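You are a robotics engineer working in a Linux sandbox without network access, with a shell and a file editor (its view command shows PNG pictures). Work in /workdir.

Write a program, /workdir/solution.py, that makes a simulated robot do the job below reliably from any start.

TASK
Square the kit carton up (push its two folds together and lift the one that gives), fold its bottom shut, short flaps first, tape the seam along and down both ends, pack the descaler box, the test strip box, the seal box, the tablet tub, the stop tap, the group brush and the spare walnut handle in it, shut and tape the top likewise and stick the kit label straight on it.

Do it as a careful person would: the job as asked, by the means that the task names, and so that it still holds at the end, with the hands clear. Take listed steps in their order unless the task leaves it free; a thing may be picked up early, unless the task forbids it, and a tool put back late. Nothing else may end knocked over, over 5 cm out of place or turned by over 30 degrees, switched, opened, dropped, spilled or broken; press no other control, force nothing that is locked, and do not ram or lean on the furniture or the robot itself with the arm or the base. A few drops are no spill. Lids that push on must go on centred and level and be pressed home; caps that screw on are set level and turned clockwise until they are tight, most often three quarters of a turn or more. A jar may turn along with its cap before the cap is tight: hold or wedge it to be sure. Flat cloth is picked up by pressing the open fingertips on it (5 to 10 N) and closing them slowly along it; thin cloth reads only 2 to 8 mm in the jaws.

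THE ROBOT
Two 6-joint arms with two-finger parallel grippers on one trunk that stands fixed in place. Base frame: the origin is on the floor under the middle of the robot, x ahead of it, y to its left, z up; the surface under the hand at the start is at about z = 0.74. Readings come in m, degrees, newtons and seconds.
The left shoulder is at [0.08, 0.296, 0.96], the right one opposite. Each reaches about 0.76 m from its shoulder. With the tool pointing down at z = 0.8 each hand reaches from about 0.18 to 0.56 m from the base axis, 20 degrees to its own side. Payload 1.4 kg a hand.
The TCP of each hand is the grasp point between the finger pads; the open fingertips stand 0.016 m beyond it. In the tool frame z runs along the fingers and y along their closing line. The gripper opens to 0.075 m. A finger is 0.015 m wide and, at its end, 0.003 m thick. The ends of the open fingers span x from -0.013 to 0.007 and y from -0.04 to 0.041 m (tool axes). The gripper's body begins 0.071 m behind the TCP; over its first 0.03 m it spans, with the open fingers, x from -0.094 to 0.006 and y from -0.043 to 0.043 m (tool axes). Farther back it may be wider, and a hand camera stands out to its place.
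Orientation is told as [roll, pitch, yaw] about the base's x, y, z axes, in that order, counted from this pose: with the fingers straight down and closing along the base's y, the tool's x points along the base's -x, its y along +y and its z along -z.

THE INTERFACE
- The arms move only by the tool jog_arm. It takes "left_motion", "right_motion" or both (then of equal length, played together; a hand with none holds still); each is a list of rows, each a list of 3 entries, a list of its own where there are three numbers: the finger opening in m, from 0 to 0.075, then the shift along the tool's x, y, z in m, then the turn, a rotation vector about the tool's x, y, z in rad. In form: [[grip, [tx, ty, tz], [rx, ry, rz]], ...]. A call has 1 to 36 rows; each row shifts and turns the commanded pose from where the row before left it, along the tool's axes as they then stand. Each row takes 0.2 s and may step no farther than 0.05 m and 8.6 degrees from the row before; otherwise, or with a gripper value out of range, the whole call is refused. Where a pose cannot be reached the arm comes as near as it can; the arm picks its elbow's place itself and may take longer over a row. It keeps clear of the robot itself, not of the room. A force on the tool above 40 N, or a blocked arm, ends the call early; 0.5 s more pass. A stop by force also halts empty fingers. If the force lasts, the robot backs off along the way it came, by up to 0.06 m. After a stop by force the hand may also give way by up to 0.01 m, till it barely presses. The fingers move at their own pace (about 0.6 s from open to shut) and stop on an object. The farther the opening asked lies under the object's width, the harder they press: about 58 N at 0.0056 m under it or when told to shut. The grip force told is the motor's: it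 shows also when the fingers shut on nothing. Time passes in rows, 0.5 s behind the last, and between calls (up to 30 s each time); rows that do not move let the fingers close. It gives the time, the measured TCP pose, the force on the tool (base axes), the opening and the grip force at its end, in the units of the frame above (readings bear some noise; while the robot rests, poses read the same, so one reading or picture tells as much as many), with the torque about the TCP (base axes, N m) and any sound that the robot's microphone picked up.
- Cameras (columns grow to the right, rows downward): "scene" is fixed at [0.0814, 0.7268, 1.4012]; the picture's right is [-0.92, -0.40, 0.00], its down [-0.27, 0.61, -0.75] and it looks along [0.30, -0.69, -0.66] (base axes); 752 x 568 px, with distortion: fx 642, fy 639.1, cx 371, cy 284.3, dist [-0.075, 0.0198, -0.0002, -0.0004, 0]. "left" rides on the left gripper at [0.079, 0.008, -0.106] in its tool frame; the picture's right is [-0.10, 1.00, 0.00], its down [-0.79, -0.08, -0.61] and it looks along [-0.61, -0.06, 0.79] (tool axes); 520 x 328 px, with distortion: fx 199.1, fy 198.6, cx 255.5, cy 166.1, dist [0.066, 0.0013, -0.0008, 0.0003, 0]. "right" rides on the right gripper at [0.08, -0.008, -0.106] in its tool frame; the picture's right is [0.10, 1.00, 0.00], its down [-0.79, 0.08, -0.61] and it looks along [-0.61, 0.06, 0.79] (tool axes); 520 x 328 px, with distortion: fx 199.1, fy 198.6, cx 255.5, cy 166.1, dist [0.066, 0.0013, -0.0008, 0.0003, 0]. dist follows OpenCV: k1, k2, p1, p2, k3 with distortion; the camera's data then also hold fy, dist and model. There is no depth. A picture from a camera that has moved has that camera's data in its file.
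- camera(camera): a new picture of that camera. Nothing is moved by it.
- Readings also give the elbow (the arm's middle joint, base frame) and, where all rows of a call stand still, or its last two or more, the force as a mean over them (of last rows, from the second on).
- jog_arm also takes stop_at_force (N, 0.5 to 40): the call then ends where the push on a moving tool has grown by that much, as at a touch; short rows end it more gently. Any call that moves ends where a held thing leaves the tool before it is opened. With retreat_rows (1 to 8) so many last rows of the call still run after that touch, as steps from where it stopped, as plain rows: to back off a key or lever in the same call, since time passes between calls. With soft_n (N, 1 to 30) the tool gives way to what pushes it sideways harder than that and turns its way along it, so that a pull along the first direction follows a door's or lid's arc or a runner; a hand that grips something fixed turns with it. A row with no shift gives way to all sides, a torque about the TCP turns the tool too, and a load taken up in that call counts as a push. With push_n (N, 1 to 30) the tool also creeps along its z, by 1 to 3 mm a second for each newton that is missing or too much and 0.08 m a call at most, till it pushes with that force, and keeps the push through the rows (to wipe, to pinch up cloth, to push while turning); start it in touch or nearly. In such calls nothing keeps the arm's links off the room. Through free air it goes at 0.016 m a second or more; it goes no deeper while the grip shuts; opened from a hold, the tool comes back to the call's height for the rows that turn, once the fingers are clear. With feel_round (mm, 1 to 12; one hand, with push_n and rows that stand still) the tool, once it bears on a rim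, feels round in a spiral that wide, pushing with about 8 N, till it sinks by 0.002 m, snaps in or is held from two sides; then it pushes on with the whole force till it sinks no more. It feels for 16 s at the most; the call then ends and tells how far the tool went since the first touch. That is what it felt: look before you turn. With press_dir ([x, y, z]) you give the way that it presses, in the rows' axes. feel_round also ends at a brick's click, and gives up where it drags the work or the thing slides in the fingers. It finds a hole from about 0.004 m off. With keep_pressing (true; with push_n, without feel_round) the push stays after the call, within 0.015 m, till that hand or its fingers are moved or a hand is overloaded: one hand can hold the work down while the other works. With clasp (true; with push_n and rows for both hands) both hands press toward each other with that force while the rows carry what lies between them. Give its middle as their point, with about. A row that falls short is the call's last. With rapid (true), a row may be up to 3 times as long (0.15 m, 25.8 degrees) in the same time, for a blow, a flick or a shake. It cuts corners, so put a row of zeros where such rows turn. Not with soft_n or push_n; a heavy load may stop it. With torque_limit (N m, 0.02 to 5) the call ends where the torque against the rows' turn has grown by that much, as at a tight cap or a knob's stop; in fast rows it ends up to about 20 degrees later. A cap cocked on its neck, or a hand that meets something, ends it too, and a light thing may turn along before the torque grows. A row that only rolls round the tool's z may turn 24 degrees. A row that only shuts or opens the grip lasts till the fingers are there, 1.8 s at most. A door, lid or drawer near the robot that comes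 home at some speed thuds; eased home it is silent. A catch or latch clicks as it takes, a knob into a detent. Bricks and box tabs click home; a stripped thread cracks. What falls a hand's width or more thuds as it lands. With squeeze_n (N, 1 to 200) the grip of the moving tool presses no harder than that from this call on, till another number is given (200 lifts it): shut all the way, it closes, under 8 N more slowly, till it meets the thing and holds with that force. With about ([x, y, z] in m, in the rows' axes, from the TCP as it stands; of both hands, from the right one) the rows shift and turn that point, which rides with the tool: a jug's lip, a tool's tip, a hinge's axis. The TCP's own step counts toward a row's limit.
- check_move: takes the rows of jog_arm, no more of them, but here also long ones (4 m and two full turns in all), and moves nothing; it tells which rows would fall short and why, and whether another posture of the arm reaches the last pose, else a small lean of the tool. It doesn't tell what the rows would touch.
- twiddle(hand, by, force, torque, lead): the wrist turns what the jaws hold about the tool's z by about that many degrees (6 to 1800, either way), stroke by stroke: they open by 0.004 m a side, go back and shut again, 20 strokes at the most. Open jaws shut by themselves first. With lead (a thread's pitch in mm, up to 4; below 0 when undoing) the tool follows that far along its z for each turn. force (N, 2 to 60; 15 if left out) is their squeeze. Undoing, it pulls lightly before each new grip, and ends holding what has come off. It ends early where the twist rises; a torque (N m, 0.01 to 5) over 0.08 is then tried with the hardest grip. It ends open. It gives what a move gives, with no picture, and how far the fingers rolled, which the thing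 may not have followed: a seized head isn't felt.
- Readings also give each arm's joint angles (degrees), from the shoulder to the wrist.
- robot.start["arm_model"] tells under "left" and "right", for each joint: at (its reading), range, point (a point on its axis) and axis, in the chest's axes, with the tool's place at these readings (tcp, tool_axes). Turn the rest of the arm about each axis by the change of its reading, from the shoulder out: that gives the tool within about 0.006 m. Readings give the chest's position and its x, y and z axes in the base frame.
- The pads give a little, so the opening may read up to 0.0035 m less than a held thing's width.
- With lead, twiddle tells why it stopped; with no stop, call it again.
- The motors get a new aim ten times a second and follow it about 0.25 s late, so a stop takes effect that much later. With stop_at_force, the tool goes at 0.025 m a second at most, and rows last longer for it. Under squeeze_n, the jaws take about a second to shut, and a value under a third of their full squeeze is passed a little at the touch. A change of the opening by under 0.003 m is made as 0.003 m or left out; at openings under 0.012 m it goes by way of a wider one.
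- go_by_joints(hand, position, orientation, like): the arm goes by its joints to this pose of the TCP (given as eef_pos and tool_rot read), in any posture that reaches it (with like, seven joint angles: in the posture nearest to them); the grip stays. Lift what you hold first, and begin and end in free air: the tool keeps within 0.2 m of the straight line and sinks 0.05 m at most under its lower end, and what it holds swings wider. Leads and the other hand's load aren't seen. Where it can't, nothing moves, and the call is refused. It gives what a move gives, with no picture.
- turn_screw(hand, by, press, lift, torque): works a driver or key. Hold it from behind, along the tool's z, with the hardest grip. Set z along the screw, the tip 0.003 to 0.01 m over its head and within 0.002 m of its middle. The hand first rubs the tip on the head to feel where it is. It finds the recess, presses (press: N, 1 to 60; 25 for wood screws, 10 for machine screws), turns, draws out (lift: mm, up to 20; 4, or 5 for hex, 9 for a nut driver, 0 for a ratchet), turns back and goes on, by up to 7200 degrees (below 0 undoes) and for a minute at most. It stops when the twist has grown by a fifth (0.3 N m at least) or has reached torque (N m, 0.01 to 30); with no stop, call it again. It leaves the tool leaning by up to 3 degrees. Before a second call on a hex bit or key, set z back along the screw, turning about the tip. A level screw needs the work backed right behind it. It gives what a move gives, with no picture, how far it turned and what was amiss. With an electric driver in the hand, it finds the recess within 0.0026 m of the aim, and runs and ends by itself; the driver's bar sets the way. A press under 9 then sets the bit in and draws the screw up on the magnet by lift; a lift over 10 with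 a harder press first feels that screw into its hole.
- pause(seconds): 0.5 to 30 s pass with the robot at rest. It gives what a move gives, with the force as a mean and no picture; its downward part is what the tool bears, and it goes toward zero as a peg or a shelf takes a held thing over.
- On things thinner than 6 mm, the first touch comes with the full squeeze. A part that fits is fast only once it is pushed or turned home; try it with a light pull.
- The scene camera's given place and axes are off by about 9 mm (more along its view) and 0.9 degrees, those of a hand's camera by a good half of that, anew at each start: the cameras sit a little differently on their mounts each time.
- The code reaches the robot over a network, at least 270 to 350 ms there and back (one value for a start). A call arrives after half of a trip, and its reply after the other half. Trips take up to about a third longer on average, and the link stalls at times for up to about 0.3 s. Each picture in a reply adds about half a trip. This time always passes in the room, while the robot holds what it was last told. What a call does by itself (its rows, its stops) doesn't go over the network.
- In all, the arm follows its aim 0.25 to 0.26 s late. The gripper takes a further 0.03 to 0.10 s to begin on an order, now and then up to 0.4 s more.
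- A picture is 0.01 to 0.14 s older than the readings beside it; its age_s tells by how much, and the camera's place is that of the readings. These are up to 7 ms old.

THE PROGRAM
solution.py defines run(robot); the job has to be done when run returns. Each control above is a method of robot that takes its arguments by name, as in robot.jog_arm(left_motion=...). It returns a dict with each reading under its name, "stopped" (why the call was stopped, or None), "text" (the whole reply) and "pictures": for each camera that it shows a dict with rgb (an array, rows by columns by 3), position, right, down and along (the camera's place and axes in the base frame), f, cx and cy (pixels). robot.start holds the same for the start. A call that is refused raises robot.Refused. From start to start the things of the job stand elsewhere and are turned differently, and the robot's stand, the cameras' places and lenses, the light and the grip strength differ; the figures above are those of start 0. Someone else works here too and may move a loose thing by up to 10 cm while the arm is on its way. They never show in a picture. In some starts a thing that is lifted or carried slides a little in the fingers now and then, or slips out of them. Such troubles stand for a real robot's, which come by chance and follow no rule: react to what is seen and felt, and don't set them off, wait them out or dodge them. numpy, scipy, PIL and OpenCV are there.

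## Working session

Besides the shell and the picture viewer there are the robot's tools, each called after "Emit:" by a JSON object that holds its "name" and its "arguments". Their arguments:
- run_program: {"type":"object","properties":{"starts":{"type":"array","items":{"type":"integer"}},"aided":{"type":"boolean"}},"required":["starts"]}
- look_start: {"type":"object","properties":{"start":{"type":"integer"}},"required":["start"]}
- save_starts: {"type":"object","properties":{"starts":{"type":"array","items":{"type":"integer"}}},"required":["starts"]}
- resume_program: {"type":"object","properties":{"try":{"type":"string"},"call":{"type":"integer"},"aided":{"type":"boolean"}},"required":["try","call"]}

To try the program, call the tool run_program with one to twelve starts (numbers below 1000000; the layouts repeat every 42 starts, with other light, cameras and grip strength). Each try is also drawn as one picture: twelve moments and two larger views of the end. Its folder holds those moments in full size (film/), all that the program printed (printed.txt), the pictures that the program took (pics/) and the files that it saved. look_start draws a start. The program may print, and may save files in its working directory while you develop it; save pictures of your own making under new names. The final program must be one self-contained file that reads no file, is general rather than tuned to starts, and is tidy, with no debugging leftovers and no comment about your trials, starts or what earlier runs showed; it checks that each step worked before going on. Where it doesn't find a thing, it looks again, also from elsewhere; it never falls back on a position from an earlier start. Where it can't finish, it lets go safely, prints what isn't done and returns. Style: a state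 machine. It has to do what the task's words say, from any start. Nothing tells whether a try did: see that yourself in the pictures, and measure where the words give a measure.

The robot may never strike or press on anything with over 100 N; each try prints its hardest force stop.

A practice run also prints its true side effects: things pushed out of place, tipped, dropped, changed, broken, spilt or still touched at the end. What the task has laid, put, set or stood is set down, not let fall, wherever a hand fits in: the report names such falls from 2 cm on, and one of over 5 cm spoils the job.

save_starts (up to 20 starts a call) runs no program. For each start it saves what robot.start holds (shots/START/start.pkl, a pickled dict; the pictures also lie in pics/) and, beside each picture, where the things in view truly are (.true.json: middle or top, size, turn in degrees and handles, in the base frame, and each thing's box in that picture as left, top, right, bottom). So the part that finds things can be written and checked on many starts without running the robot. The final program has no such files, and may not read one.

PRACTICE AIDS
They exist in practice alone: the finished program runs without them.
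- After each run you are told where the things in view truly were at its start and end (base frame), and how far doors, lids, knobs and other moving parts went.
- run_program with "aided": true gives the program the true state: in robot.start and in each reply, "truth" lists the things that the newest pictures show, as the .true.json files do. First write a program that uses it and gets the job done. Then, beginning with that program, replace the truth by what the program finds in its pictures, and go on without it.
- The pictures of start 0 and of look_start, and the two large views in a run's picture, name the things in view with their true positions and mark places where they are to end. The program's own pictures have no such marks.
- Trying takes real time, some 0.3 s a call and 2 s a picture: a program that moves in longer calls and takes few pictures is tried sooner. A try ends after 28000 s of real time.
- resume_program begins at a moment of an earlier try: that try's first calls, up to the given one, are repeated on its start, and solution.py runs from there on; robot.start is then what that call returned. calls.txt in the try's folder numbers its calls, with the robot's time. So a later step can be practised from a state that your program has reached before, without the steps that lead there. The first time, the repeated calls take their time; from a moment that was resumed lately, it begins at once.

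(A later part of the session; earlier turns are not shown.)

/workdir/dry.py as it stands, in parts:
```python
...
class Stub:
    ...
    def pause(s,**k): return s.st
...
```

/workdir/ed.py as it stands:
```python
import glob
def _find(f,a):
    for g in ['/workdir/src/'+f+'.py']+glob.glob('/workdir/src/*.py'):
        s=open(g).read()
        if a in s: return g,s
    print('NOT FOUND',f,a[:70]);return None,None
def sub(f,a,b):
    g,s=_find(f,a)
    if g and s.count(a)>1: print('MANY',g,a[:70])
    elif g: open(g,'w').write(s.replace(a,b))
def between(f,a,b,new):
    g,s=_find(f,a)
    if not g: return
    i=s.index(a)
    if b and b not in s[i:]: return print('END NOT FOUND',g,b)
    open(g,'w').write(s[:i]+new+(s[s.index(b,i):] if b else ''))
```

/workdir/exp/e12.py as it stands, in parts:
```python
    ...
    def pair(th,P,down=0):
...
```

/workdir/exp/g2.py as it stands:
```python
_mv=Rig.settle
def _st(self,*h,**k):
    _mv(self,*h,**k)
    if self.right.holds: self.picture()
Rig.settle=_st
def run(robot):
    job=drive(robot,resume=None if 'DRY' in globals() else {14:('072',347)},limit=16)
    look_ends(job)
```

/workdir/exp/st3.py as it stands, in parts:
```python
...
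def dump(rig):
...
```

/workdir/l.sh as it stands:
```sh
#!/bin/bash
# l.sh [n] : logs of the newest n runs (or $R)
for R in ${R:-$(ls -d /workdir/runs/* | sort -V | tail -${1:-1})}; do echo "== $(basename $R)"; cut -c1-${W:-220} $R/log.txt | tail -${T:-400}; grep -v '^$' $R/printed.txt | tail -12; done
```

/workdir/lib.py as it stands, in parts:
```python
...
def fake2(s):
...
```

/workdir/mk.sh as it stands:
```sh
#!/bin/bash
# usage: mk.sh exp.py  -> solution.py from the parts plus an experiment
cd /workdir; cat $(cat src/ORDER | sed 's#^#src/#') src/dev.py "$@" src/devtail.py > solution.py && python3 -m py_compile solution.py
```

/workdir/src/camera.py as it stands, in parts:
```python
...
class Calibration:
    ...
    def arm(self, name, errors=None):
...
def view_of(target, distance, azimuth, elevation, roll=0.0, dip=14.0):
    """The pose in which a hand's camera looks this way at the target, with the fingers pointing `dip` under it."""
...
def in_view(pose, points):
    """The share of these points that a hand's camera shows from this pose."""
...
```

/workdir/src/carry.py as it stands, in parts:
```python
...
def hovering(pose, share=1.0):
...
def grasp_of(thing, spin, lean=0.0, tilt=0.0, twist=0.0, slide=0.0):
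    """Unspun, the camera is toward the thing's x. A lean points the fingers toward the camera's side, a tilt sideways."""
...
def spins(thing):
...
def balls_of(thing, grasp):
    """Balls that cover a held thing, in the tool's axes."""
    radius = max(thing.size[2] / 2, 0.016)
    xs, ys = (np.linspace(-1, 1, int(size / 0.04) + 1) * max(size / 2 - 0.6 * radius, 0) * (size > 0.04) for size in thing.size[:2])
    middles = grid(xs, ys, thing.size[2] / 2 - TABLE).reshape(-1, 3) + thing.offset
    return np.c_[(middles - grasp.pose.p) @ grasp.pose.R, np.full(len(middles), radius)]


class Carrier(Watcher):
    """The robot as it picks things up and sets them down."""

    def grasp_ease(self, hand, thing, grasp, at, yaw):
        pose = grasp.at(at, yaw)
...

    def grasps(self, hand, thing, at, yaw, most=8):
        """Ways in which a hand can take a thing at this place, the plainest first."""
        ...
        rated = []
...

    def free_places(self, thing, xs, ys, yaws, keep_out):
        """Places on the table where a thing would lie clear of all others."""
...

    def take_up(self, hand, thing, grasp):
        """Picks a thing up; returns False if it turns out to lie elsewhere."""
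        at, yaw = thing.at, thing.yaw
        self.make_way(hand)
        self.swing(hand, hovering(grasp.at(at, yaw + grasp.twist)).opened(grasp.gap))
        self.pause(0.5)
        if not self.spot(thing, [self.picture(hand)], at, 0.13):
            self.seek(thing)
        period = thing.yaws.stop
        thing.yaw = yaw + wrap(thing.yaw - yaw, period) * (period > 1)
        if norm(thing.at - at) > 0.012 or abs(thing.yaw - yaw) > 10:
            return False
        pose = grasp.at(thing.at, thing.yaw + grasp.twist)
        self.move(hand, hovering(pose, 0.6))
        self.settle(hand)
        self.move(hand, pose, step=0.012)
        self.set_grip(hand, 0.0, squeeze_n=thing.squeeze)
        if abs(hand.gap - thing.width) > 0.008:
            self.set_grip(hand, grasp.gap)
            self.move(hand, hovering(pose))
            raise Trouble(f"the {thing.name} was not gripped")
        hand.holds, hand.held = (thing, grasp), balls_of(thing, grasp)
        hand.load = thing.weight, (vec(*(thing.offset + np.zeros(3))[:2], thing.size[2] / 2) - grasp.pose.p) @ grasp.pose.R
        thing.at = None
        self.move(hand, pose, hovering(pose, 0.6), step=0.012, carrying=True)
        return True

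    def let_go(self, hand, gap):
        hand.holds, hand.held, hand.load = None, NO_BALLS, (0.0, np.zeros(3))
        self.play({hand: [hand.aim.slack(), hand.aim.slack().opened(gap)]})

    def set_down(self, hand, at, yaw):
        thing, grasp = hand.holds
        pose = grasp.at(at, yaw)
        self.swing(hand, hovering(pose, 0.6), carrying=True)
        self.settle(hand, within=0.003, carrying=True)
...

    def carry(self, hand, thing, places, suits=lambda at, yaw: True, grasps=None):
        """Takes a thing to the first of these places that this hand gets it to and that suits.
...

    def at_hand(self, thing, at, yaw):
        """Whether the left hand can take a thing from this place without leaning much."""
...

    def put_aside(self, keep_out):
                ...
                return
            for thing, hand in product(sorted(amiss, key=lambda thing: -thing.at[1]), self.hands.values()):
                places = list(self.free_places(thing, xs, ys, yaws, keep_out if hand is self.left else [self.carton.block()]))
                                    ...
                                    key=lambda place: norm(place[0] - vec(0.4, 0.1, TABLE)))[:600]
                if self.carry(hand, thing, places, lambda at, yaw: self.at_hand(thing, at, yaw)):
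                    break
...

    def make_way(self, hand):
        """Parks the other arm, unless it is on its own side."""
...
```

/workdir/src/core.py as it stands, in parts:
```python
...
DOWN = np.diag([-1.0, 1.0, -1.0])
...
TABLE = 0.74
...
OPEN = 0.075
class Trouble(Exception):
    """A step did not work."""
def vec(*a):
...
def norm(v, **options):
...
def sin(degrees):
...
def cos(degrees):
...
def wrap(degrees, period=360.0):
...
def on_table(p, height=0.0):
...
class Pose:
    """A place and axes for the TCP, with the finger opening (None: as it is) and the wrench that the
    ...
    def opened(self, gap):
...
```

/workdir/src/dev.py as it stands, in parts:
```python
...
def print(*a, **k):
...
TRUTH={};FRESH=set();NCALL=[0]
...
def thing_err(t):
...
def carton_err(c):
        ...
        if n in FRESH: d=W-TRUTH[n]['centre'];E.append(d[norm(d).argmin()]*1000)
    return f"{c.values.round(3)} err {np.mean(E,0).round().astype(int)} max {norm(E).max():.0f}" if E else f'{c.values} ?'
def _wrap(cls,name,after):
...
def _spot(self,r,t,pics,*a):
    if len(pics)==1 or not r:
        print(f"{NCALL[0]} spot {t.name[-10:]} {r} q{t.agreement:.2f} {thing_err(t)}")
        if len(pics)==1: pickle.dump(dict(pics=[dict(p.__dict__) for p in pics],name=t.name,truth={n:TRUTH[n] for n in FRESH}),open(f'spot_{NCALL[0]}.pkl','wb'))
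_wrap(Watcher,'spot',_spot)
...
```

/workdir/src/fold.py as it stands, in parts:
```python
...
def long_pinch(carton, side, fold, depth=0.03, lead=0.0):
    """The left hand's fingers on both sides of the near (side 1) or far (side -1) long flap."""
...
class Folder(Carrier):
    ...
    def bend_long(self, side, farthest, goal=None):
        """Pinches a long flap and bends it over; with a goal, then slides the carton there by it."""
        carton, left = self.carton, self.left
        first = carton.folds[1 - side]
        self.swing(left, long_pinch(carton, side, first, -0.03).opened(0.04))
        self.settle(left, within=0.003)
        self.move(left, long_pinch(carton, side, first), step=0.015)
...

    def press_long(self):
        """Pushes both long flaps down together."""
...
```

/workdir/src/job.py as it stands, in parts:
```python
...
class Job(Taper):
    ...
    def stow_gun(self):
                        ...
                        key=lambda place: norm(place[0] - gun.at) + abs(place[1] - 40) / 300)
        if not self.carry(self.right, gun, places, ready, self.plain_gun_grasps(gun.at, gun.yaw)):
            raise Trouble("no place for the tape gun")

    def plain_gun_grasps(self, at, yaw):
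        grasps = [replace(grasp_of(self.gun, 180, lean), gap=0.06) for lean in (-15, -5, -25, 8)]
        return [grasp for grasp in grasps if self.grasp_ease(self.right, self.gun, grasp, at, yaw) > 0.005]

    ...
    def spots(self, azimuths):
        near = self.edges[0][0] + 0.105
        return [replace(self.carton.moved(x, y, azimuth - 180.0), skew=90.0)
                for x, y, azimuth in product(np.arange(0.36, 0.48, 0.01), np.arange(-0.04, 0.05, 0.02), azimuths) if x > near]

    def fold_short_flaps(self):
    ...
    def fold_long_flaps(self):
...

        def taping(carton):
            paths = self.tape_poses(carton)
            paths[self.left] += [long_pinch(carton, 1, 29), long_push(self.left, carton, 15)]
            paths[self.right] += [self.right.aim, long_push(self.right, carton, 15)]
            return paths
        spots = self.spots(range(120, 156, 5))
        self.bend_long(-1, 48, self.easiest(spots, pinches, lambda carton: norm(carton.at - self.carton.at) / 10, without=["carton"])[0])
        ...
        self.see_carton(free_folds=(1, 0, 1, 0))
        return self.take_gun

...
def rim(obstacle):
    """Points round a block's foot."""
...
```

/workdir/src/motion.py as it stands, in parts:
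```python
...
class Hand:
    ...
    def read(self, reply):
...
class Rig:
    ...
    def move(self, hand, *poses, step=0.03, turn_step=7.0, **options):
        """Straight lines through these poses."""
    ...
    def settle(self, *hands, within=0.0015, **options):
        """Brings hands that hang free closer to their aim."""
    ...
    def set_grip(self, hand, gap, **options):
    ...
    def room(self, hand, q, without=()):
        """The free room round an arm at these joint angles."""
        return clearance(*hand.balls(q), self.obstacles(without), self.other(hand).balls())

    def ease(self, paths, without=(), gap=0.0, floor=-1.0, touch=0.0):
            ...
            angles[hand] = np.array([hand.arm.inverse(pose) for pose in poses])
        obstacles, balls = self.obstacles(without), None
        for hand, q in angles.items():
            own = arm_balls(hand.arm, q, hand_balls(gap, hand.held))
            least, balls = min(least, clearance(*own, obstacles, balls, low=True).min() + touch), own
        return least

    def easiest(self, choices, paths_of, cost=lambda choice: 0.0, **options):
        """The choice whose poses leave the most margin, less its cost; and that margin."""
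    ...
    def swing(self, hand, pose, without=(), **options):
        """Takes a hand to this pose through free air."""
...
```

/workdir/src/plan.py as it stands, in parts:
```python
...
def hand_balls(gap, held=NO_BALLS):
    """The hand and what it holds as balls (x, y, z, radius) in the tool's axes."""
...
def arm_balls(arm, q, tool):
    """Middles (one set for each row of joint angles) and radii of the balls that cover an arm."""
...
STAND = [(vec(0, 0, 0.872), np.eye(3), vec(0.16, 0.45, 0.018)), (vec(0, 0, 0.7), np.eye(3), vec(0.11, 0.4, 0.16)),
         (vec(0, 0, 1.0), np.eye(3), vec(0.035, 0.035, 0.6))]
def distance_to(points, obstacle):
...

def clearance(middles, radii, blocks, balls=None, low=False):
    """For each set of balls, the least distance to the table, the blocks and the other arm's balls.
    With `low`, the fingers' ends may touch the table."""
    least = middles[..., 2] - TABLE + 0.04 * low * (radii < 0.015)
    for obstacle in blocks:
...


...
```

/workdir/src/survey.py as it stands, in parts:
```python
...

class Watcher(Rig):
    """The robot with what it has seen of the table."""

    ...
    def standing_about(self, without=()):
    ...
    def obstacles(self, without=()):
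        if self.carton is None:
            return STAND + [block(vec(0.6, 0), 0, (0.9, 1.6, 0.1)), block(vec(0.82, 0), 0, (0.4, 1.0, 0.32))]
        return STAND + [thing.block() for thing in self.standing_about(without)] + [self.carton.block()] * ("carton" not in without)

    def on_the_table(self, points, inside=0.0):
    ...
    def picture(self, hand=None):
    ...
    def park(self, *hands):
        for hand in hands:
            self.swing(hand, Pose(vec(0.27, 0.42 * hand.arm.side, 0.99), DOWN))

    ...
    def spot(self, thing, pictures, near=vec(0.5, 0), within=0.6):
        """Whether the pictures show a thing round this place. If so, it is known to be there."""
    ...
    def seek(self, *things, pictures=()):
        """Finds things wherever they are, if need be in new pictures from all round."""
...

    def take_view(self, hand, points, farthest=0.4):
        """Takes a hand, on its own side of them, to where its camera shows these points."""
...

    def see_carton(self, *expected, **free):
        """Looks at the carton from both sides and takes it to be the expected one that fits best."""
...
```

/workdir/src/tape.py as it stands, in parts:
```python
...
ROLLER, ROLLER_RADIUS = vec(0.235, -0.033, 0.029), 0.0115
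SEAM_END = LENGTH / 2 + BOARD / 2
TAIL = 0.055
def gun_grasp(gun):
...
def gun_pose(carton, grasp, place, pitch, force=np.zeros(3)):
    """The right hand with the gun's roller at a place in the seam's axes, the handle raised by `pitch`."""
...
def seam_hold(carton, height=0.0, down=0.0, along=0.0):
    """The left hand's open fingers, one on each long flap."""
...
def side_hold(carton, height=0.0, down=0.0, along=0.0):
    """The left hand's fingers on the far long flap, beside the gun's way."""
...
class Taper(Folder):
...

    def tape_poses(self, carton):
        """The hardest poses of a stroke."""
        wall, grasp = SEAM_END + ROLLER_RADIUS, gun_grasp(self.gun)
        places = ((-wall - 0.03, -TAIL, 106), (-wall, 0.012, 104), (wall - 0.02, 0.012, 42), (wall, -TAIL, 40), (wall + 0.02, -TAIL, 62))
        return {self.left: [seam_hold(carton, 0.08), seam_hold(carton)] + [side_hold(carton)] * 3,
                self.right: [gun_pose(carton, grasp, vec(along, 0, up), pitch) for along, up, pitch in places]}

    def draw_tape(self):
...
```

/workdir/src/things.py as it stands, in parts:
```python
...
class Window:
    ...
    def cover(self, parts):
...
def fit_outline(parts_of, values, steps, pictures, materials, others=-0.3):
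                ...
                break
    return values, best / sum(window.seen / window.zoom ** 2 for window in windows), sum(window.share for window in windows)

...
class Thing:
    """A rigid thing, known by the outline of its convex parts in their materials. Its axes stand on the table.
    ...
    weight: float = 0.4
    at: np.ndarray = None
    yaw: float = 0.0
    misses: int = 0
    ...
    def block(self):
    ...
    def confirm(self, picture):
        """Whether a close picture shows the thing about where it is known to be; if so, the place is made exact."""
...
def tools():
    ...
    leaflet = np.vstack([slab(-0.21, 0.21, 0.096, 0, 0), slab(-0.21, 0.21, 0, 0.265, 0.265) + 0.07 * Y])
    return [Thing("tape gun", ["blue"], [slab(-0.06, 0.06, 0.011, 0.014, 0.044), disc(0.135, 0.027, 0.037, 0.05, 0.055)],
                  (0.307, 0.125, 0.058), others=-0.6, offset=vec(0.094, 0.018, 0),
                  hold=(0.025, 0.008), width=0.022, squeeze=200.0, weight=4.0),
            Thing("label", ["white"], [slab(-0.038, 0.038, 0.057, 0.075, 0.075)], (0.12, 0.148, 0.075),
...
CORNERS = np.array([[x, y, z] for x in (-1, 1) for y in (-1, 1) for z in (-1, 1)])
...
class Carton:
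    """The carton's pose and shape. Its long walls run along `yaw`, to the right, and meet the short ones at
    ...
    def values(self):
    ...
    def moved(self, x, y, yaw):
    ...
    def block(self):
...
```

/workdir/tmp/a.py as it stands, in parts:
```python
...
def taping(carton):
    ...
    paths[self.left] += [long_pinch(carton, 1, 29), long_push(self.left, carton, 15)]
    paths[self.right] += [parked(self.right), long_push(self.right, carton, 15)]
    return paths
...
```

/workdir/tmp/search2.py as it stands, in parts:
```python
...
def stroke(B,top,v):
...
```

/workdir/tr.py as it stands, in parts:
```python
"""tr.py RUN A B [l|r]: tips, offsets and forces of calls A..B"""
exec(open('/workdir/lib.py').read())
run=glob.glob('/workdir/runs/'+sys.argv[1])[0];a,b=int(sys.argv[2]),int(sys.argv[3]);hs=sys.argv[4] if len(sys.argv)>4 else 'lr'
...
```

```bash
cd /workdir && git init -q . 2>/dev/null; printf 'runs/\nshots/\ntmp/\nstart0/\n__pycache__/\nold/\nlook*/\n' > .gitignore; python3 - <<'E'
from ed import *
sub('things','''    return values, best / sum(window.seen / window.zoom ** 2 for window in windows), sum(window.share for window in windows)''',
'''    seen = [float(np.vdot(window.cover(parts_of(values)), window.shown)) for window in windows]
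    return (values, best / sum(max(now, window.seen) / window.zoom ** 2 for now, window in zip(seen, windows)),
            sum(window.share for window in windows))''')
between('survey','    def take_view(self','    def see_carton','''    def take_view(self, hand, points, farthest=0.4, aside=0.12):
        """Takes a hand, so far to its own side of them, to where its camera shows these points."""
        s, middle = hand.arm.side, (points.min(0) + points.max(0)) / 2
        poses = {choice: view_of(middle + s * choice[0] * Y, farthest - choice[1], -s * choice[2], choice[3], dip=choice[4])
                 for choice in product((0.0, 0.12), (0, 0.05, 0.1), range(-45, 91, 15), (38, 50, 62, 74), (14, 24))}
        choices = [choice for choice, pose in poses.items() if s * (pose.p - middle)[1] > aside]
        choice, _ = self.easiest(choices, lambda choice: {hand: [poses[choice]]}, gap=OPEN, cost=lambda choice:
                                 0.05 * (1 - in_view(poses[choice], points)) + choice[1] / 20 + abs(choice[3] - 62) / 4000)
        self.swing(hand, poses[choice].opened(OPEN))

    def look_for(self, hand, thing):
        """Looks for a thing round the place where it was, and then everywhere."""
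        self.take_view(hand, thing.block()[0] + CORNERS * vec(0.1, 0.1, 0), 0.34, aside=-1.0)
        self.pause(0.5)
        if not self.spot(thing, [self.picture(hand), self.picture()], thing.at, 0.13):
            self.seek(thing)

''')
sub('motion','''        obstacles, balls = self.obstacles(without), None
        for hand, q in angles.items():
            own = arm_balls(hand.arm, q, hand_balls(gap, hand.held))
            least, balls = min(least, clearance(*own, obstacles, balls, low=True).min() + touch), own
''','''        obstacles, balls = [(middle, axes, half - touch) for middle, axes, half in self.obstacles(without)], None
        for hand, q in angles.items():
            own = arm_balls(hand.arm, q, hand_balls(gap, hand.held))
            least, balls = min(least, clearance(*own, STAND + obstacles, balls, low=True, sunk=touch).min()), own
''')
sub('motion','''        return STAND

''','''        return []

''')
sub('motion','self.obstacles(without), self.other','STAND + self.obstacles(without), self.other')
sub('survey','return STAND + [block(vec(0.6','return [block(vec(0.6')
sub('survey','return STAND + [thing.block()','return [thing.block()')
sub('plan','balls=None, low=False):','balls=None, low=False, sunk=0.0):')
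sub('plan','''    With `low`, the fingers' ends may touch the table."""
    least = middles[..., 2] - TABLE + 0.04''','''    With `low`, the fingers' ends may touch the table, which counts as `sunk` lower."""
    least = middles[..., 2] - TABLE + sunk + 0.04''')
between('carry','    def take_up(self','    def let_go','''    def take_up(self, hand, thing, grasp):
        """Picks a thing up; returns False if it turns out to lie elsewhere or the grip fails."""
        at, yaw = thing.at, thing.yaw
        above = lambda share=1.0: hovering(grasp.at(thing.at, thing.yaw + grasp.twist), share).opened(grasp.gap)
        self.make_way(hand)
        self.swing(hand, above())
        self.pause(0.5)
        if not thing.confirm(self.picture(hand)):
            self.look_for(hand, thing)
            thing.yaw = yaw + wrap(thing.yaw - yaw, thing.yaws.stop) * (len(thing.yaws) > 1)
            if norm(thing.at - at) > 0.012 or abs(thing.yaw - yaw) > 12:
                return False
            self.swing(hand, above())
        pose = above(0.0).opened(None)
        self.move(hand, above(0.6))
        self.settle(hand)
        self.move(hand, pose, step=0.012)
        gripped = lambda: abs(hand.gap - thing.width) < 0.008
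        if norm(hand.pose.p - pose.p) < 0.008:
            self.set_grip(hand, 0.0, squeeze_n=thing.squeeze)
        if gripped():
            hand.load = thing.weight, (vec(*(thing.offset + np.zeros(3))[:2], thing.size[2] / 2) - grasp.pose.p) @ grasp.pose.R
            self.move(hand, pose, pose + 0.012 * Z, step=0.004)
        if not gripped():
            self.move(hand, pose, step=0.006)
            self.let_go(hand, grasp.gap)
            self.move(hand, hovering(pose))
            thing.misses += 1
            self.look_for(hand, thing)
            return False
        hand.holds, hand.held, thing.at = (thing, grasp), balls_of(thing, grasp), None
        self.move(hand, hovering(pose, 0.6), step=0.012, carrying=True)
        return True

''')
between('carry','    def grasps(self','    def free_places','''    def grasps(self, hand, thing, at, yaw, tilts=(0,), most=8):
        """Ways in which a hand can take a thing at this place, the plainest first."""
        twist = np.interp(thing.width, (0.013, 0.03, 0.05), (45, 33, 12)) * (len(thing.yaws) > 1)
        ways = product(spins(thing), (0, -15, 15, -28, 28, -36, 36, -43, 42, -50), tilts, sorted({0, -twist, twist}))
        rated = []
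        for way in sorted(ways, key=lambda way: abs(way[1]) + 2 * abs(way[2]) + 30 * (way[3] != 0)):
            grasp = grasp_of(thing, *way)
            rated.append((min(self.grasp_ease(hand, thing, grasp, at, yaw + grasp.twist), 0.008), grasp))
            if sum(ease == 0.008 for ease, _ in rated) == most:
                break
        return [grasp for ease, grasp in sorted(rated, key=lambda pair: -pair[0])[:most] if ease > 0]

''')
between('carry','    def carry(self','    def at_hand','''    def carry(self, hand, thing, places, ways, suits=lambda at, yaw: True):
        """Takes a thing, by one of the grasps that ways() gives, to the first of these places that the hand
        gets it to and that suits. Returns False if there is none."""
        for _ in range(5):
            grasps = ways()
            grasps = grasps[thing.misses % max(len(grasps), 1):]
            needs = [min(0.008, self.grasp_ease(hand, thing, grasp, thing.at, thing.yaw + grasp.twist) - 0.001) for grasp in grasps]
            plans = ((grasp, at, yaw) for at, yaw in places for grasp, need in zip(grasps, needs)
                     if self.grasp_ease(hand, thing, grasp, at, yaw) > need)
            plan = next((plan for plan in plans if suits(*plan[1:])), None)
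            if plan is None:
                return False
            if self.take_up(hand, thing, plan[0]):
                self.set_down(hand, *plan[1:])
                thing.misses = 0
                return True
        raise Trouble(f"the {thing.name} could not be picked up")

''')
sub('carry','''            for thing, hand in product(sorted(amiss, key=lambda thing: -thing.at[1]), self.hands.values()):''',
'''            for tilts, thing, hand in product(((0,), (-10, 10), (-18, 18, -28, 28)), sorted(amiss, key=lambda thing: -thing.at[1]),
                                              self.hands.values()):
                ways = lambda: self.grasps(hand, thing, thing.at, thing.yaw, tilts)
                if not ways():
                    continue''')
sub('carry','self.carry(hand, thing, places, lambda','self.carry(hand, thing, places, ways, lambda')
sub('job','places, ready, self.plain_gun_grasps(gun.at, gun.yaw))','places, lambda: self.plain_gun_grasps(gun.at, gun.yaw), ready)')
sub('fold','''        first = carton.folds[1 - side]
''','''        first = carton.folds[1 - side]
        self.make_way(left)
''')
between('job','        spots = self.spots(range(120, 156','        return self.take_gun','''        spots = self.spots(range(120, 151, 5))
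        self.bend_long(-1, 48, self.easiest(spots, pinches, lambda carton: norm(carton.at - self.carton.at) / 10, without=["carton"])[0])
        self.see_carton()
        self.bend_long(1, 52, self.easiest(spots, taping, lambda carton: carton.at[0] / 5, without=["carton"])[0])
        self.see_carton()
        self.press_long()
        self.see_carton(self.carton, replace(self.carton, folds=(10.0, 80.0, 10.0, 80.0)))
''')
sub('job','paths[self.right] += [self.right.aim,','paths[self.right] += [parked(self.right),')
sub('survey','''            self.swing(hand, Pose(vec(0.27, 0.42 * hand.arm.side, 0.99), DOWN))''','''            self.swing(hand, parked(hand))''')
sub('survey','class Watcher(Rig):','''def parked(hand):
    return Pose(vec(0.27, 0.42 * hand.arm.side, 0.99), DOWN)


class Watcher(Rig):''')
sub('dev',"{c.values.round(3)} err","{c.values.round(3)} f{c.folds[0]:.0f} err")
open('src/dev.py','a').write('''
def _confirm(t,r,p):
    print(f"{NCALL[0]} conf {t.name[-10:]} {r} q{t.agreement:.2f} {thing_err(t)}")
    if not r: pickle.dump(dict(pics=[dict(p.__dict__)],name=t.name,at=(t.at,t.yaw),truth={n:TRUTH[n] for n in FRESH}),open(f'conf_{NCALL[0]}.pkl','wb'))
_wrap(Thing,'confirm',_confirm)
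''')
sub('dev',"if len(pics)==1 or not r:","if len(pics)<=2 or not r:")
sub('dev',"if len(pics)==1: pickle","if len(pics)<=2: pickle")
E
git add -A >/dev/null 2>&1; git commit -qm wip; python3 tmp/a.py; (timeout 500 python3 tmp/r3.py)
```

```text
5 [  0.47   0.   -30.    90.  ] 0.023974085291405434
10 [  0.47   0.   -30.    90.  ] 0.023974085291405434
20 [  0.47   0.   -30.    90.  ] 0.023974085291405434
[(10, 25), (38, 40), (16, 40), (16, 40), (16, 40), (33, 40), (25, 40)]
[(11, 27), (10, 26), (52, 40), (43, 23), (47, 40), (10, 25), (18, 40)]
5 [  0.46  -0.04 -30.    90.  ] 0.025678727189886282
10 [  0.46  -0.04 -30.    90.  ] 0.025678727189886282
20 [  0.46  -0.04 -30.    90.  ] 0.025678727189886282
[(32, 40), (48, 40), (36, 40), (36, 40), (36, 40), (46, 40), (47, 40)]
[(25, 40), (28, 40), (30, 40), (17, 28), (27, 40), (10, 25), (34, 40)]
0 [  0.43   0.   -96.  ]  rgun ltub lbru lstr ldes ltap lsea lhan 7s
1 [  0.44   0.   -90.  ]  rgun ltap lstr ltub lsea ldes* lbru* rhan lhan 8s
2 [  0.44   0.   -96.  ]  rgun ltub lsea ltap lstr ldes rhan* lhan 7s
3 [  0.44   0.08 -90.  ]  rgun ltub ltap* lstr lsea ldes lbru lhan* 8s
4 [  0.44   0.   -90.  ]  rgun lstr lbru lsea* ldes lhan rtap*/ ltap 7s
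5 [  0.42   0.02 -96.  ]  rgun lstr ltub lbru ldes ltap lsea rhan* lhan 8s
6 [  0.44   0.   -90.  ]  rgun ltub lstr lsea lbru ltap rhan*/ lhan 6s
7 [  0.44   0.   -96.  ]  rgun lbru lstr lsea ltub ldes ltap lhan 7s
8 [  0.42   0.12 -90.  ]  rgun lstr ldes lsea ltub ltap lbru lhan* 7s
9 [  0.44   0.   -90.  ]  rgun ltub lsea lstr ltap ldes lhan lbru* 6s
10 [  0.43   0.08 -90.  ]  rgun lstr lbru ltap ldes lsea rhan* lhan 7s
11 [  0.44   0.   -90.  ]  rgun lstr ltap lbru lsea lhan* 5s
12 [  0.39   0.04 -96.  ]  rgun ldes ltap ltub lsea lhan* 5s
13 [  0.44   0.   -90.  ]  rgun ldes ltub ltap* lhan lsea*/ 5s
14 [  0.44   0.   -96.  ]  rgun ltub lstr lsea ldes* lbru rhan lhan 8s
15 [  0.44   0.   -90.  ]  rgun lsea ltap ldes lstr lbru* rhan lhan 7s
16 [  0.42   0.14 -90.  ]  !! no place for the tape gun 1s
17 [  0.43   0.02 -90.  ]  rgun ltub lstr ltap* ldes lsea lbru* rhan lhan 8s
18 [  0.43   0.   -96.  ]  rgun lstr ltap ldes lsea lhan 5s
19 [  0.44   0.   -96.  ]  rgun lstr lbru lsea ldes ltub lhan*/ 7sbash: git: command not found
```

```bash
cd /workdir && python3 - <<'E'
from ed import *
between('job','        def taping(carton)','        spots = self.spots(range(120','')
sub('job','self.easiest(spots, taping, lambda carton: carton.at[0] / 5, without=["carton"])[0])','self.taping_spot(spots))')
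sub('job','''        return [replace(self.carton.moved(x, y, azimuth - 180.0), skew=90.0)
                for x, y, azimuth in product(np.arange(0.36, 0.48, 0.01), np.arange(-0.04, 0.05, 0.02), azimuths) if x > near]
''','''        spots = [replace(self.carton.moved(x, y, azimuth - 180.0), skew=90.0)
                 for x, y, azimuth in product(np.arange(0.36, 0.48, 0.01), np.arange(-0.04, 0.05, 0.02), azimuths) if x > near]
        others = [thing.block() for thing in self.standing_about()]
        return [spot for spot in spots if min(distance_to(rim(block(spot.at, spot.yaw, (0.25, 0.18, 0))), other).min() for other in others) > 0.015]
''')
sub('tape','''    def tape_poses(self, carton):
        """The hardest poses of a stroke."""
        wall, grasp = SEAM_END + ROLLER_RADIUS, gun_grasp(self.gun)
        places = ((-wall - 0.03, -TAIL, 106), (-wall, 0.012, 104), (wall - 0.02, 0.012, 42), (wall, -TAIL, 40), (wall + 0.02, -TAIL, 62))
        return {self.left: [seam_hold(carton, 0.08), seam_hold(carton)] + [side_hold(carton)] * 3,
                self.right: [gun_pose(carton, grasp, vec(along, 0, up), pitch) for along, up, pitch in places]}
''','''    def taping_spot(self, spots):
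        """The spot that the carton can be slid to by a flap and where a stroke is easiest."""
        wall, grasp = SEAM_END + ROLLER_RADIUS, gun_grasp(self.gun)
        places = ((-wall - 0.03, -TAIL, 106), (-wall, 0.012, 104), (wall - 0.02, 0.012, 42), (wall, -TAIL, 40), (wall + 0.02, -TAIL, 62))

        def paths(carton):
            return {self.left: [seam_hold(carton, 0.08), seam_hold(carton), *[side_hold(carton)] * 3, long_pinch(carton, 1, 29, -0.02)],
                    self.right: [gun_pose(carton, grasp, vec(along, 0, up), pitch) for along, up, pitch in places] + [parked(self.right)]}
        held, self.right.held = self.right.held, balls_of(self.gun, grasp)
        spot, _ = self.easiest(spots, paths, lambda carton: carton.at[0] / 4 + abs(carton.yaw + 35) / 2000, without=["carton"])
        self.right.held = held
        return spot
''')
E
cat > tmp/a.py <<'E'
exec(open('/workdir/lib.py').read())
for s in (14,16,8,6):
  J=fake2(s);J.items=[]
  print(s,J.gun.at,J.gun.yaw,J.leaflet.at,J.label.at,[int(1000*J.grasp_ease(J.right,J.gun,replace(grasp_of(J.gun,180,l),gap=.06),J.gun.at,J.gun.yaw)) for l in(-15,-5,-25,8,20)])
  J.gun.at=None
  for shut in (False,True):
    J.carton=Carton(on_table((.4,0)),-50,90.,True,shut=shut);e0=J.easiest
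    def e1(*a,**k): r=e0(*a,**k);print(r[0].values,r[1]);return r
    J.easiest=e1;J.taping_spot(J.spots(range(120,151,5)));J.easiest=e0
E
python3 tmp/a.py; grep -h "edges\|gun" runs/070_start{16,8}/log.txt | cut -c1-200
```

```text
14 [ 0.35  -0.467  0.74 ] 2.0 [0.829 0.06  0.74 ] [ 0.645 -0.25   0.74 ] [40, 40, 40, 39, 19]
[  0.45  -0.02 -35.    90.  ] 0.010327357579327172
[  0.44   0.   -35.    90.  ] 0.00023556184322295545
16 [ 0.227 -0.401  0.74 ] -3.0 [0.743 0.067 0.74 ] [ 0.531 -0.234  0.74 ] [-19, -26, -14, 0, 26]
[  0.45   0.   -30.    90.  ] 0.008884413374974712
[  0.44   0.   -35.    90.  ] 0.00023556184322295545
8 [ 0.25  -0.467  0.74 ] 2.0 [0.729 0.06  0.74 ] [ 0.545 -0.25   0.74 ] [-3, 4, 0, 25, 33]
[  0.44  -0.02 -35.    90.  ] 0.0025168782561773503
[  0.43  -0.02 -35.    90.  ] -0.009982142004037037
6 [ 0.401 -0.417  0.74 ] 2.0 [0.88 0.06 0.74] [ 0.695 -0.2    0.74 ] [40, 40, 40, 39, -10]
[  0.44  -0.04 -35.    90.  ] 0.007165502266440214
[  0.44   0.04 -30.    90.  ] -0.0009079842557418588
edges (array([ 0.145, -0.755]), array([0.825, 0.535])) bench [  0.42   0.14 -90.  ] [  0.316  -0.035 -80.25    2.      0.      0.      0.      0.   ] err [-3 -1  0] max 4 ['0,0,0', '-4,-0,-0', '-3,-1,
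104 spot tape gun True q0.94 -1,2,0
edges (array([ 0.13, -0.75]), array([0.81, 0.54])) bench [  0.42   0.12 -90.  ] [  0.312  -0.025 -90.36    2.      0.      0.      0.      0.   ] err [-4  0  0] max 4 ['-2,2,1', '-3,2,-0', '-5,1,1', '
104 spot tape gun True q0.80 2,3,0
```

```bash
cd /workdir && python3 - <<'E'
from ed import *
sub('job','for lean in (-15, -5, -25, 8)]','for lean in (-15, -5, -25, 8, 13)]')
sub('things','''    at: np.ndarray = None
    yaw''','''    balls: np.ndarray = None
    at: np.ndarray = None
    yaw''')
sub('things','''squeeze=200.0, weight=4.0),''','''squeeze=200.0, weight=4.0, balls=gun_balls),''')
sub('things','''    return [Thing("tape gun"''','''    gun_balls = np.array([[x, 0, 0.029, 0.018] for x in (-0.05, -0.02, 0.01, 0.04)]
                         + [[x, y, 0.029, 0.032] for x, y in ((0.075, 0.005), (0.19, -0.018), (0.228, -0.024))]
                         + [[0.135 + 0.03 * cos(a), 0.027 + 0.03 * sin(a), 0.029, 0.032] for a in range(0, 360, 60)])
    return [Thing("tape gun"''')
between('carry','    radius = max(thing.size[2] / 2','class Carrier','''    balls = thing.balls
    if balls is None:
        radius = max(thing.size[2] / 2, 0.016)
        xs, ys = (np.linspace(-1, 1, int(size / 0.04) + 1) * max(size / 2 - 0.6 * radius, 0) * (size > 0.04) for size in thing.size[:2])
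        balls = np.array([[x, y, thing.size[2] / 2, radius] for x in xs for y in ys])
    return np.c_[(balls[:, :3] - grasp.pose.p) @ grasp.pose.R, balls[:, 3]]


''')
sub('job','carton.at[0] / 4 + abs','0 + abs') if 0 else None
sub('tape','carton.at[0] / 4 + abs','carton.at[0] / 6 + abs')
E
python3 tmp/a.py; ./mk.sh exp/g2.py && python3 dry.py 14
```

```text
14 [ 0.35  -0.467  0.74 ] 2.0 [0.829 0.06  0.74 ] [ 0.645 -0.25   0.74 ] [40, 40, 40, 39, 19]
[  0.47   0.   -30.    90.  ] 0.023974085291405434
[  0.47   0.   -30.    90.  ] 0.0232703180527061
16 [ 0.227 -0.401  0.74 ] -3.0 [0.743 0.067 0.74 ] [ 0.531 -0.234  0.74 ] [-19, -26, -14, 0, 26]
[  0.46   0.   -35.    90.  ] 0.01707213298901922
[  0.45   0.   -35.    90.  ] 0.010380608674103314
8 [ 0.25  -0.467  0.74 ] 2.0 [0.729 0.06  0.74 ] [ 0.545 -0.25   0.74 ] [-3, 4, 0, 25, 33]
[  0.46  -0.02 -35.    90.  ] 0.014687193896434182
[  0.44  -0.02 -35.    90.  ] 0.0016022353977720172
6 [ 0.401 -0.417  0.74 ] 2.0 [0.88 0.06 0.74] [ 0.695 -0.2    0.74 ] [40, 40, 40, 39, -10]
[  0.47   0.   -30.    90.  ] 0.023974085291405434
[  0.47   0.04 -30.    90.  ] 0.01932033240896676
14 2 calls 18 rows 0 pics
  File "<string>", line 2059, in run
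  File "<string>", line 2053, in run
  File "<string>", line 2017, in drive
  File "<string>", line 1799, in survey
  File "<string>", line 1126, in seek
  File "<string>", line 1975, in g
  File "<string>", line 1992, in _spot
AttributeError: 'int' object has no attribute '__dict__'. Did you mean: '__dir__'?
```

Emit:
{"name": "resume_program", "arguments": {"try": "072_start14", "call": 347, "aided": true}}

```text
start 14: the program ran to its end; ended at 946 s after 155 calls; force stops 0; side effects: none; picture: runs/074_start14/film.png
truly, at the start (base frame, m): kit carton middle [0.415, -0.025, 0.742], turned -90.0 degrees; descaler box middle [0.626, 0.173, 0.757], turned 66.0 degrees; kit carton inside top [0.37, -0.025, 0.828], turned -90.0 degrees; test strip box middle [0.344, 0.323, 0.751], turned -66.0 degrees; seal box middle [0.538, 0.19, 0.753], turned -97.0 degrees; tablet tub middle [0.43, 0.33, 0.759], turned 130.0 degrees; stop tap middle [0.59, 0.268, 0.758], turned 49.0 degrees; group brush middle [0.644, 0.07, 0.755], turned -170.0 degrees; spare walnut handle middle [0.637, -0.099, 0.754], turned 162.0 degrees; kit label middle [0.645, -0.25, 0.815], turned -90.0 degrees; kit carton back bottom flap middle [0.321, -0.195, 0.752], turned to 0.0 degrees (shut 90.0, open 0.0); kit carton front bottom flap middle [0.321, -0.025, 0.742], turned to 0.0 degrees (shut 90.0, open 0.0); kit carton left bottom flap middle [0.325, 0.01, 0.749], turned to 0.0 degrees (shut 90.0, open 0.0); kit carton right bottom flap middle [0.325, -0.23, 0.745], turned to -0.0 degrees (shut 90.0, open 0.0); kit carton back wall middle [0.415, -0.195, 0.752], turned to 178.0 degrees (shut 90.0, open 0.0); kit carton left wall middle [0.415, 0.01, 0.749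], turned to 2.0 degrees (shut 90.0, open 0.0)
truly, at the end (base frame, m): kit carton middle [0.412, -0.08, 0.876], turned -32.0 degrees; descaler box middle [0.519, 0.381, 0.757], turned -89.0 degrees; kit carton inside top [0.458, -0.006, 0.921], turned -32.0 degrees; test strip box middle [0.364, 0.499, 0.751], turned -180.0 degrees; seal box middle [0.455, 0.486, 0.753], turned 1.0 degrees; tablet tub middle [0.275, 0.483, 0.76], turned -50.0 degrees; stop tap middle [0.59, 0.268, 0.758], turned 49.0 degrees; group brush middle [0.331, 0.419, 0.755], turned 177.0 degrees; spare walnut handle middle [0.259, 0.319, 0.754], turned -90.0 degrees; kit label middle [0.645, -0.25, 0.815], turned -90.0 degrees; blue tape gun middle [0.499, -0.489, 0.769], turned 40.0 degrees; kit carton left wall middle [0.355, 0.059, 0.876], turned to 90.0 degrees (shut 90.0, open 0.0); kit carton left bottom flap middle [0.391, 0.036, 0.923], turned to 90.0 degrees (shut 90.0, open 0.0); kit carton front bottom flap middle [0.435, -0.043, 0.927], turned to 90.2 degrees (shut 90.0, open 0.0); kit carton left top flap middle [0.356, 0.058, 0.787], turned to 1.3 degrees (shut 90.0, open 0.0); kit carton front top flap middle [0.412, -0.079, 0.783], turned to 0.7 degrees (shut 90.0, open 0.0)
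truly, parts that move: kit carton back bottom flap turns from 90 (shut) to 0 (open) degrees: 0 at the start, -1.4 to 90.3 on the way, 90.3 at the end; kit carton front bottom flap turns from 90 (shut) to 0 (open) degrees: 0 at the start, -1 to 90.3 on the way, 90.2 at the end; kit carton left bottom flap turns from 90 (shut) to 0 (open) degrees: 0 at the start, 0 to 90 on the way, 90 at the end; kit carton right bottom flap turns from 90 (shut) to 0 (open) degrees: -0 at the start, -0 to 90 on the way, 90 at the end; kit carton back wall turns from 90 (shut) to 0 (open) degrees: 178 at the start, 87.9 to 178 on the way, 90 at the end; kit carton left wall turns from 90 (shut) to 0 (open) degrees: 2 at the start, 2 to 90 on the way, 90 at the end; kit carton left top flap turns from 90 (shut) to 0 (open) degrees: 1.3 at the start, 1.3 to 1.3 on the way, 1.3 at the end; kit carton right wall turns from 90 (shut) to 0 (open) degrees: 89.4 at the start, 89 to 92.1 on the way, 90 at the end
```

```bash
cd /workdir; W=150 ./l.sh 1
```

```text
== 074_start14
== 347 666s fold_long_flaps
360 690s bend_long  C[0.294, -0.034, 0.876] y-50 t90 th=89 bb=24 lb=86 rb=85 
366 SEE q0.94 n3 [  0.359   0.023 -50.     90.   ] f0 err [-2  1  1] max 2 C[0.294, -0.034, 0.876] y-50 t90 th=89 bb=24 lb=86 rb=85 
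382 728s bend_long  C[0.411, -0.074, 0.876] y-35 t90 th=90 bb=18 fb=22 lb=86 rb=85 
394 SEE q0.82 n6 [  0.462  -0.004 -35.     90.   ] f29 err [ 1 -1  1] max 2 C[0.411, -0.074, 0.876] y-35 t90 th=90 bb=18 fb=22 lb=86 rb=85 
!! reach 394 left 8 9 -50.0 [0.531 0.108 1.058] None
!! reach 396 left 0 2 -50.0 [0.527 0.102 1.033] None
401 762s press_long  C[0.411, -0.08, 0.876] y-32 t90 th=89 bb=47 fb=49 lb=88 rb=88 
407 SEE q0.93 n3 [  0.458  -0.005 -33.11   90.   ] f50 err [-1  2  1] max 5 C[0.411, -0.08, 0.876] y-32 t90 th=89 bb=47 fb=49 lb=88 rb=88 
== 407 769s take_gun
411 conf tape gun False q0.84 6,4,0
415 spot tape gun True q0.69 2,2,0
421 took True r z[ 0.1  0.  -1. ] tw0 gap22
== 421 801s tape_seam
427 [-158 -55] a106 H0 V0 at -156 2 -58 true -160 -2 -53 g22 C -2 2 -1 
428 [-158 -55] a106 H0 V0 at -157 0 -55 true -161 -5 -48 g22 C -2 2 -1 
429 [-138 -55] a106 H0 V0 at -137 1 -57 true -140 -5 -51 g22 C -2 2 -1 
430 [-134 -55] a106 H3 V0 at -135 0 -55 true -137 -4 -48 g22 C -2 2 -1 
432 [-134 -55] a106 H7 V0 at -135 -1 -55 true -137 -3 -49 g22 C -2 2 -1 rip
433 [-135 -45] a106 H7 V0 at -135 -1 -47 true -137 -3 -42 g22 C -2 2 -1 
434 [-135 -35] a106 H7 V0 at -135 -0 -38 true -137 -4 -31 g22 C -2 2 -1 rip
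435 [-135 -26] a106 H7 V0 at -134 -1 -25 true -136 -4 -19 g22 C -2 2 -1 rip
436 [-135 -16] a106 H7 V0 at -135 -0 -14 true -137 -4 -8 g22 C -2 2 -1 
437 [-135 -6] a106 H7 V0 at -72 13 11 true -66 11 20 g22 C -2 2 -1 rip
438 [-134 1] a106 H6 V0 at -43 14 9 true -37 11 18 g22 C -2 2 -1 
439 [-131 7] a105 H6 V2 at -46 6 4 true -41 4 12 g22 C -2 2 -1 snap, rip
440 [-125 11] a103 H4 V4 at -48 3 5 true -45 -1 11 g22 C -2 2 -1 
441 [-117 12] a101 H2 V6 at -65 -7 5 true -63 -11 11 g22 C -2 2 -1 rip
442 [-105 12] a97 H2 V8 at -72 -4 4 true -67 -11 11 g22 C -2 2 -1 
443 [-95 12] a94 H2 V10 at -76 2 5 true -72 -4 11 g22 C -2 2 -1 
447 [-77 12] a87 H2 V7 at -71 -5 4 true -68 -8 10 g22 C -2 2 -1 
448 [-59 12] a83 H2 V7 at -68 -5 5 true -64 -9 11 g22 C -2 2 -1 
449 [-41 12] a78 H2 V7 at -52 -6 5 true -49 -11 11 g22 C -2 2 -1 rip
450 [-23 12] a74 H2 V7 at -27 -3 6 true -24 -8 11 g22 C -2 2 -1 rip
451 [-5 12] a69 H2 V7 at -10 -3 6 true -9 -8 11 g22 C -2 2 -1 rip
452 [13 12] a64 H2 V7 at 10 -3 6 true 14 -8 9 g22 C -2 2 -1 rip
453 [31 12] a60 H2 V7 at 30 -4 7 true 32 -10 11 g22 C -2 2 -1 rip
454 [48 12] a55 H2 V7 at 46 -1 7 true 51 -8 11 g22 C -2 2 -1 rip
455 [66 12] a51 H2 V7 at 65 -3 7 true 69 -8 9 g22 C -2 2 -1 rip
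456 [84 12] a46 H2 V7 at 84 -3 7 true 88 -9 10 g22 C -2 2 -1 rip
457 [102 12] a42 H2 V7 at 102 -3 8 true 106 -11 10 g22 C -2 2 -1 rip
458 [107 8] a42 H2 V6 at 105 -3 7 true 108 -10 11 g22 C -2 2 -1 
459 [111 8] a42 H2 V6 at 111 -2 7 true 116 -9 10 g22 C -2 2 -1 
460 [116 8] a42 H2 V6 at 129 4 -6 true 137 -1 -5 g22 C -2 2 -1 
462 [116 8] a42 H2 V2 at 128 3 -19 true 137 -5 -20 g22 C -2 2 -1 
463 [120 -19] a42 H2 V2 at 128 -5 -34 true 136 -11 -31 g22 C -2 2 -1 snap
464 [130 -35] a40 H0 V1 at 130 0 -54 true 138 -7 -53 g22 C -2 2 -1 
465 [130 -35] a40 H0 V1 at 131 8 -43 true 137 3 -43 g22 C -2 2 -1 
466 [131 -35] a40 H-3 V1 at 131 8 -36 true 136 3 -34 g22 C -2 2 -1 rip
467 [131 -35] a40 H-7 V1 at 132 5 -36 true 135 4 -33 g22 C -2 2 -1 
468 [132 -43] a40 H-7 V2 at 132 4 -43 true 136 1 -41 g22 C -2 2 -1 
469 [132 -50] a40 H-7 V2 at 132 2 -50 true 136 -0 -47 g22 C -2 2 -1 rip
470 [132 -57] a40 H-7 V2 at 132 1 -58 true 135 -1 -55 g22 C -2 2 -1 
471 [132 -64] a40 H-7 V2 at 132 1 -63 true 136 -1 -61 g22 C -2 2 -1 
472 [132 -71] a40 H-7 V2 at 132 1 -71 true 136 -2 -69 g22 C -2 2 -1 
473 [132 -78] a40 H-7 V2 at 132 -0 -78 true 135 -3 -75 g22 C -2 2 -1 
474 [132 -85] a40 H-7 V2 at 133 -0 -84 true 135 -4 -81 g22 C -2 2 -1 
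475 [134 -85] a48 H-6 V0 at 132 -4 -76 true 136 -8 -74 g22 C -2 2 -1 
476 [137 -85] a56 H-6 V0 at 135 -11 -66 true 138 -14 -62 g22 C -2 2 -1 snap
478 [172 -85] a56 H0 V0 at 175 -1 -88 true 181 -5 -88 g22 C -2 1 -1 
!! reach 478 left 4 5 -50.0 [0.501 0.106 1.011] None
== 480 896s lay_gun
488 set [ 0.44 -0.56] 1,2,0 snap
494 SEE q0.85 n3 [  0.458  -0.007 -33.5    90.   ] f90 err [0 0 1] max 4 C[0.412, -0.08, 0.876] y-32 t90 th=90 bb=90 fb=90 lb=90 rb=90 
!! reach 498 right 12 13 -50.0 [ 0.572 -0.083  0.974] None
```

```bash
cd /workdir && ls runs/074_start14/*.png runs/074_start14/film; python3 - <<'E'
import cv2,glob,numpy as np
fs=sorted(glob.glob('runs/074_start14/end_*.png'))
ims=[cv2.resize(cv2.imread(f)[60:328,60:460],None,fx=1.5,fy=1.5,interpolation=cv2.INTER_CUBIC) for f in fs]
cv2.imwrite('tmp/o.png',np.hstack(ims))
E
```

```text
runs/074_start14/end_496_left.png
runs/074_start14/end_500_right.png
runs/074_start14/film.png

runs/074_start14/film:
00_666s.png
01_666s.png
02_698s.png
03_736s.png
04_743s.png
05_770s.png
06_789s.png
07_815s.png
08_858s.png
09_910s.png
10_928s.png
11_946s.png
```

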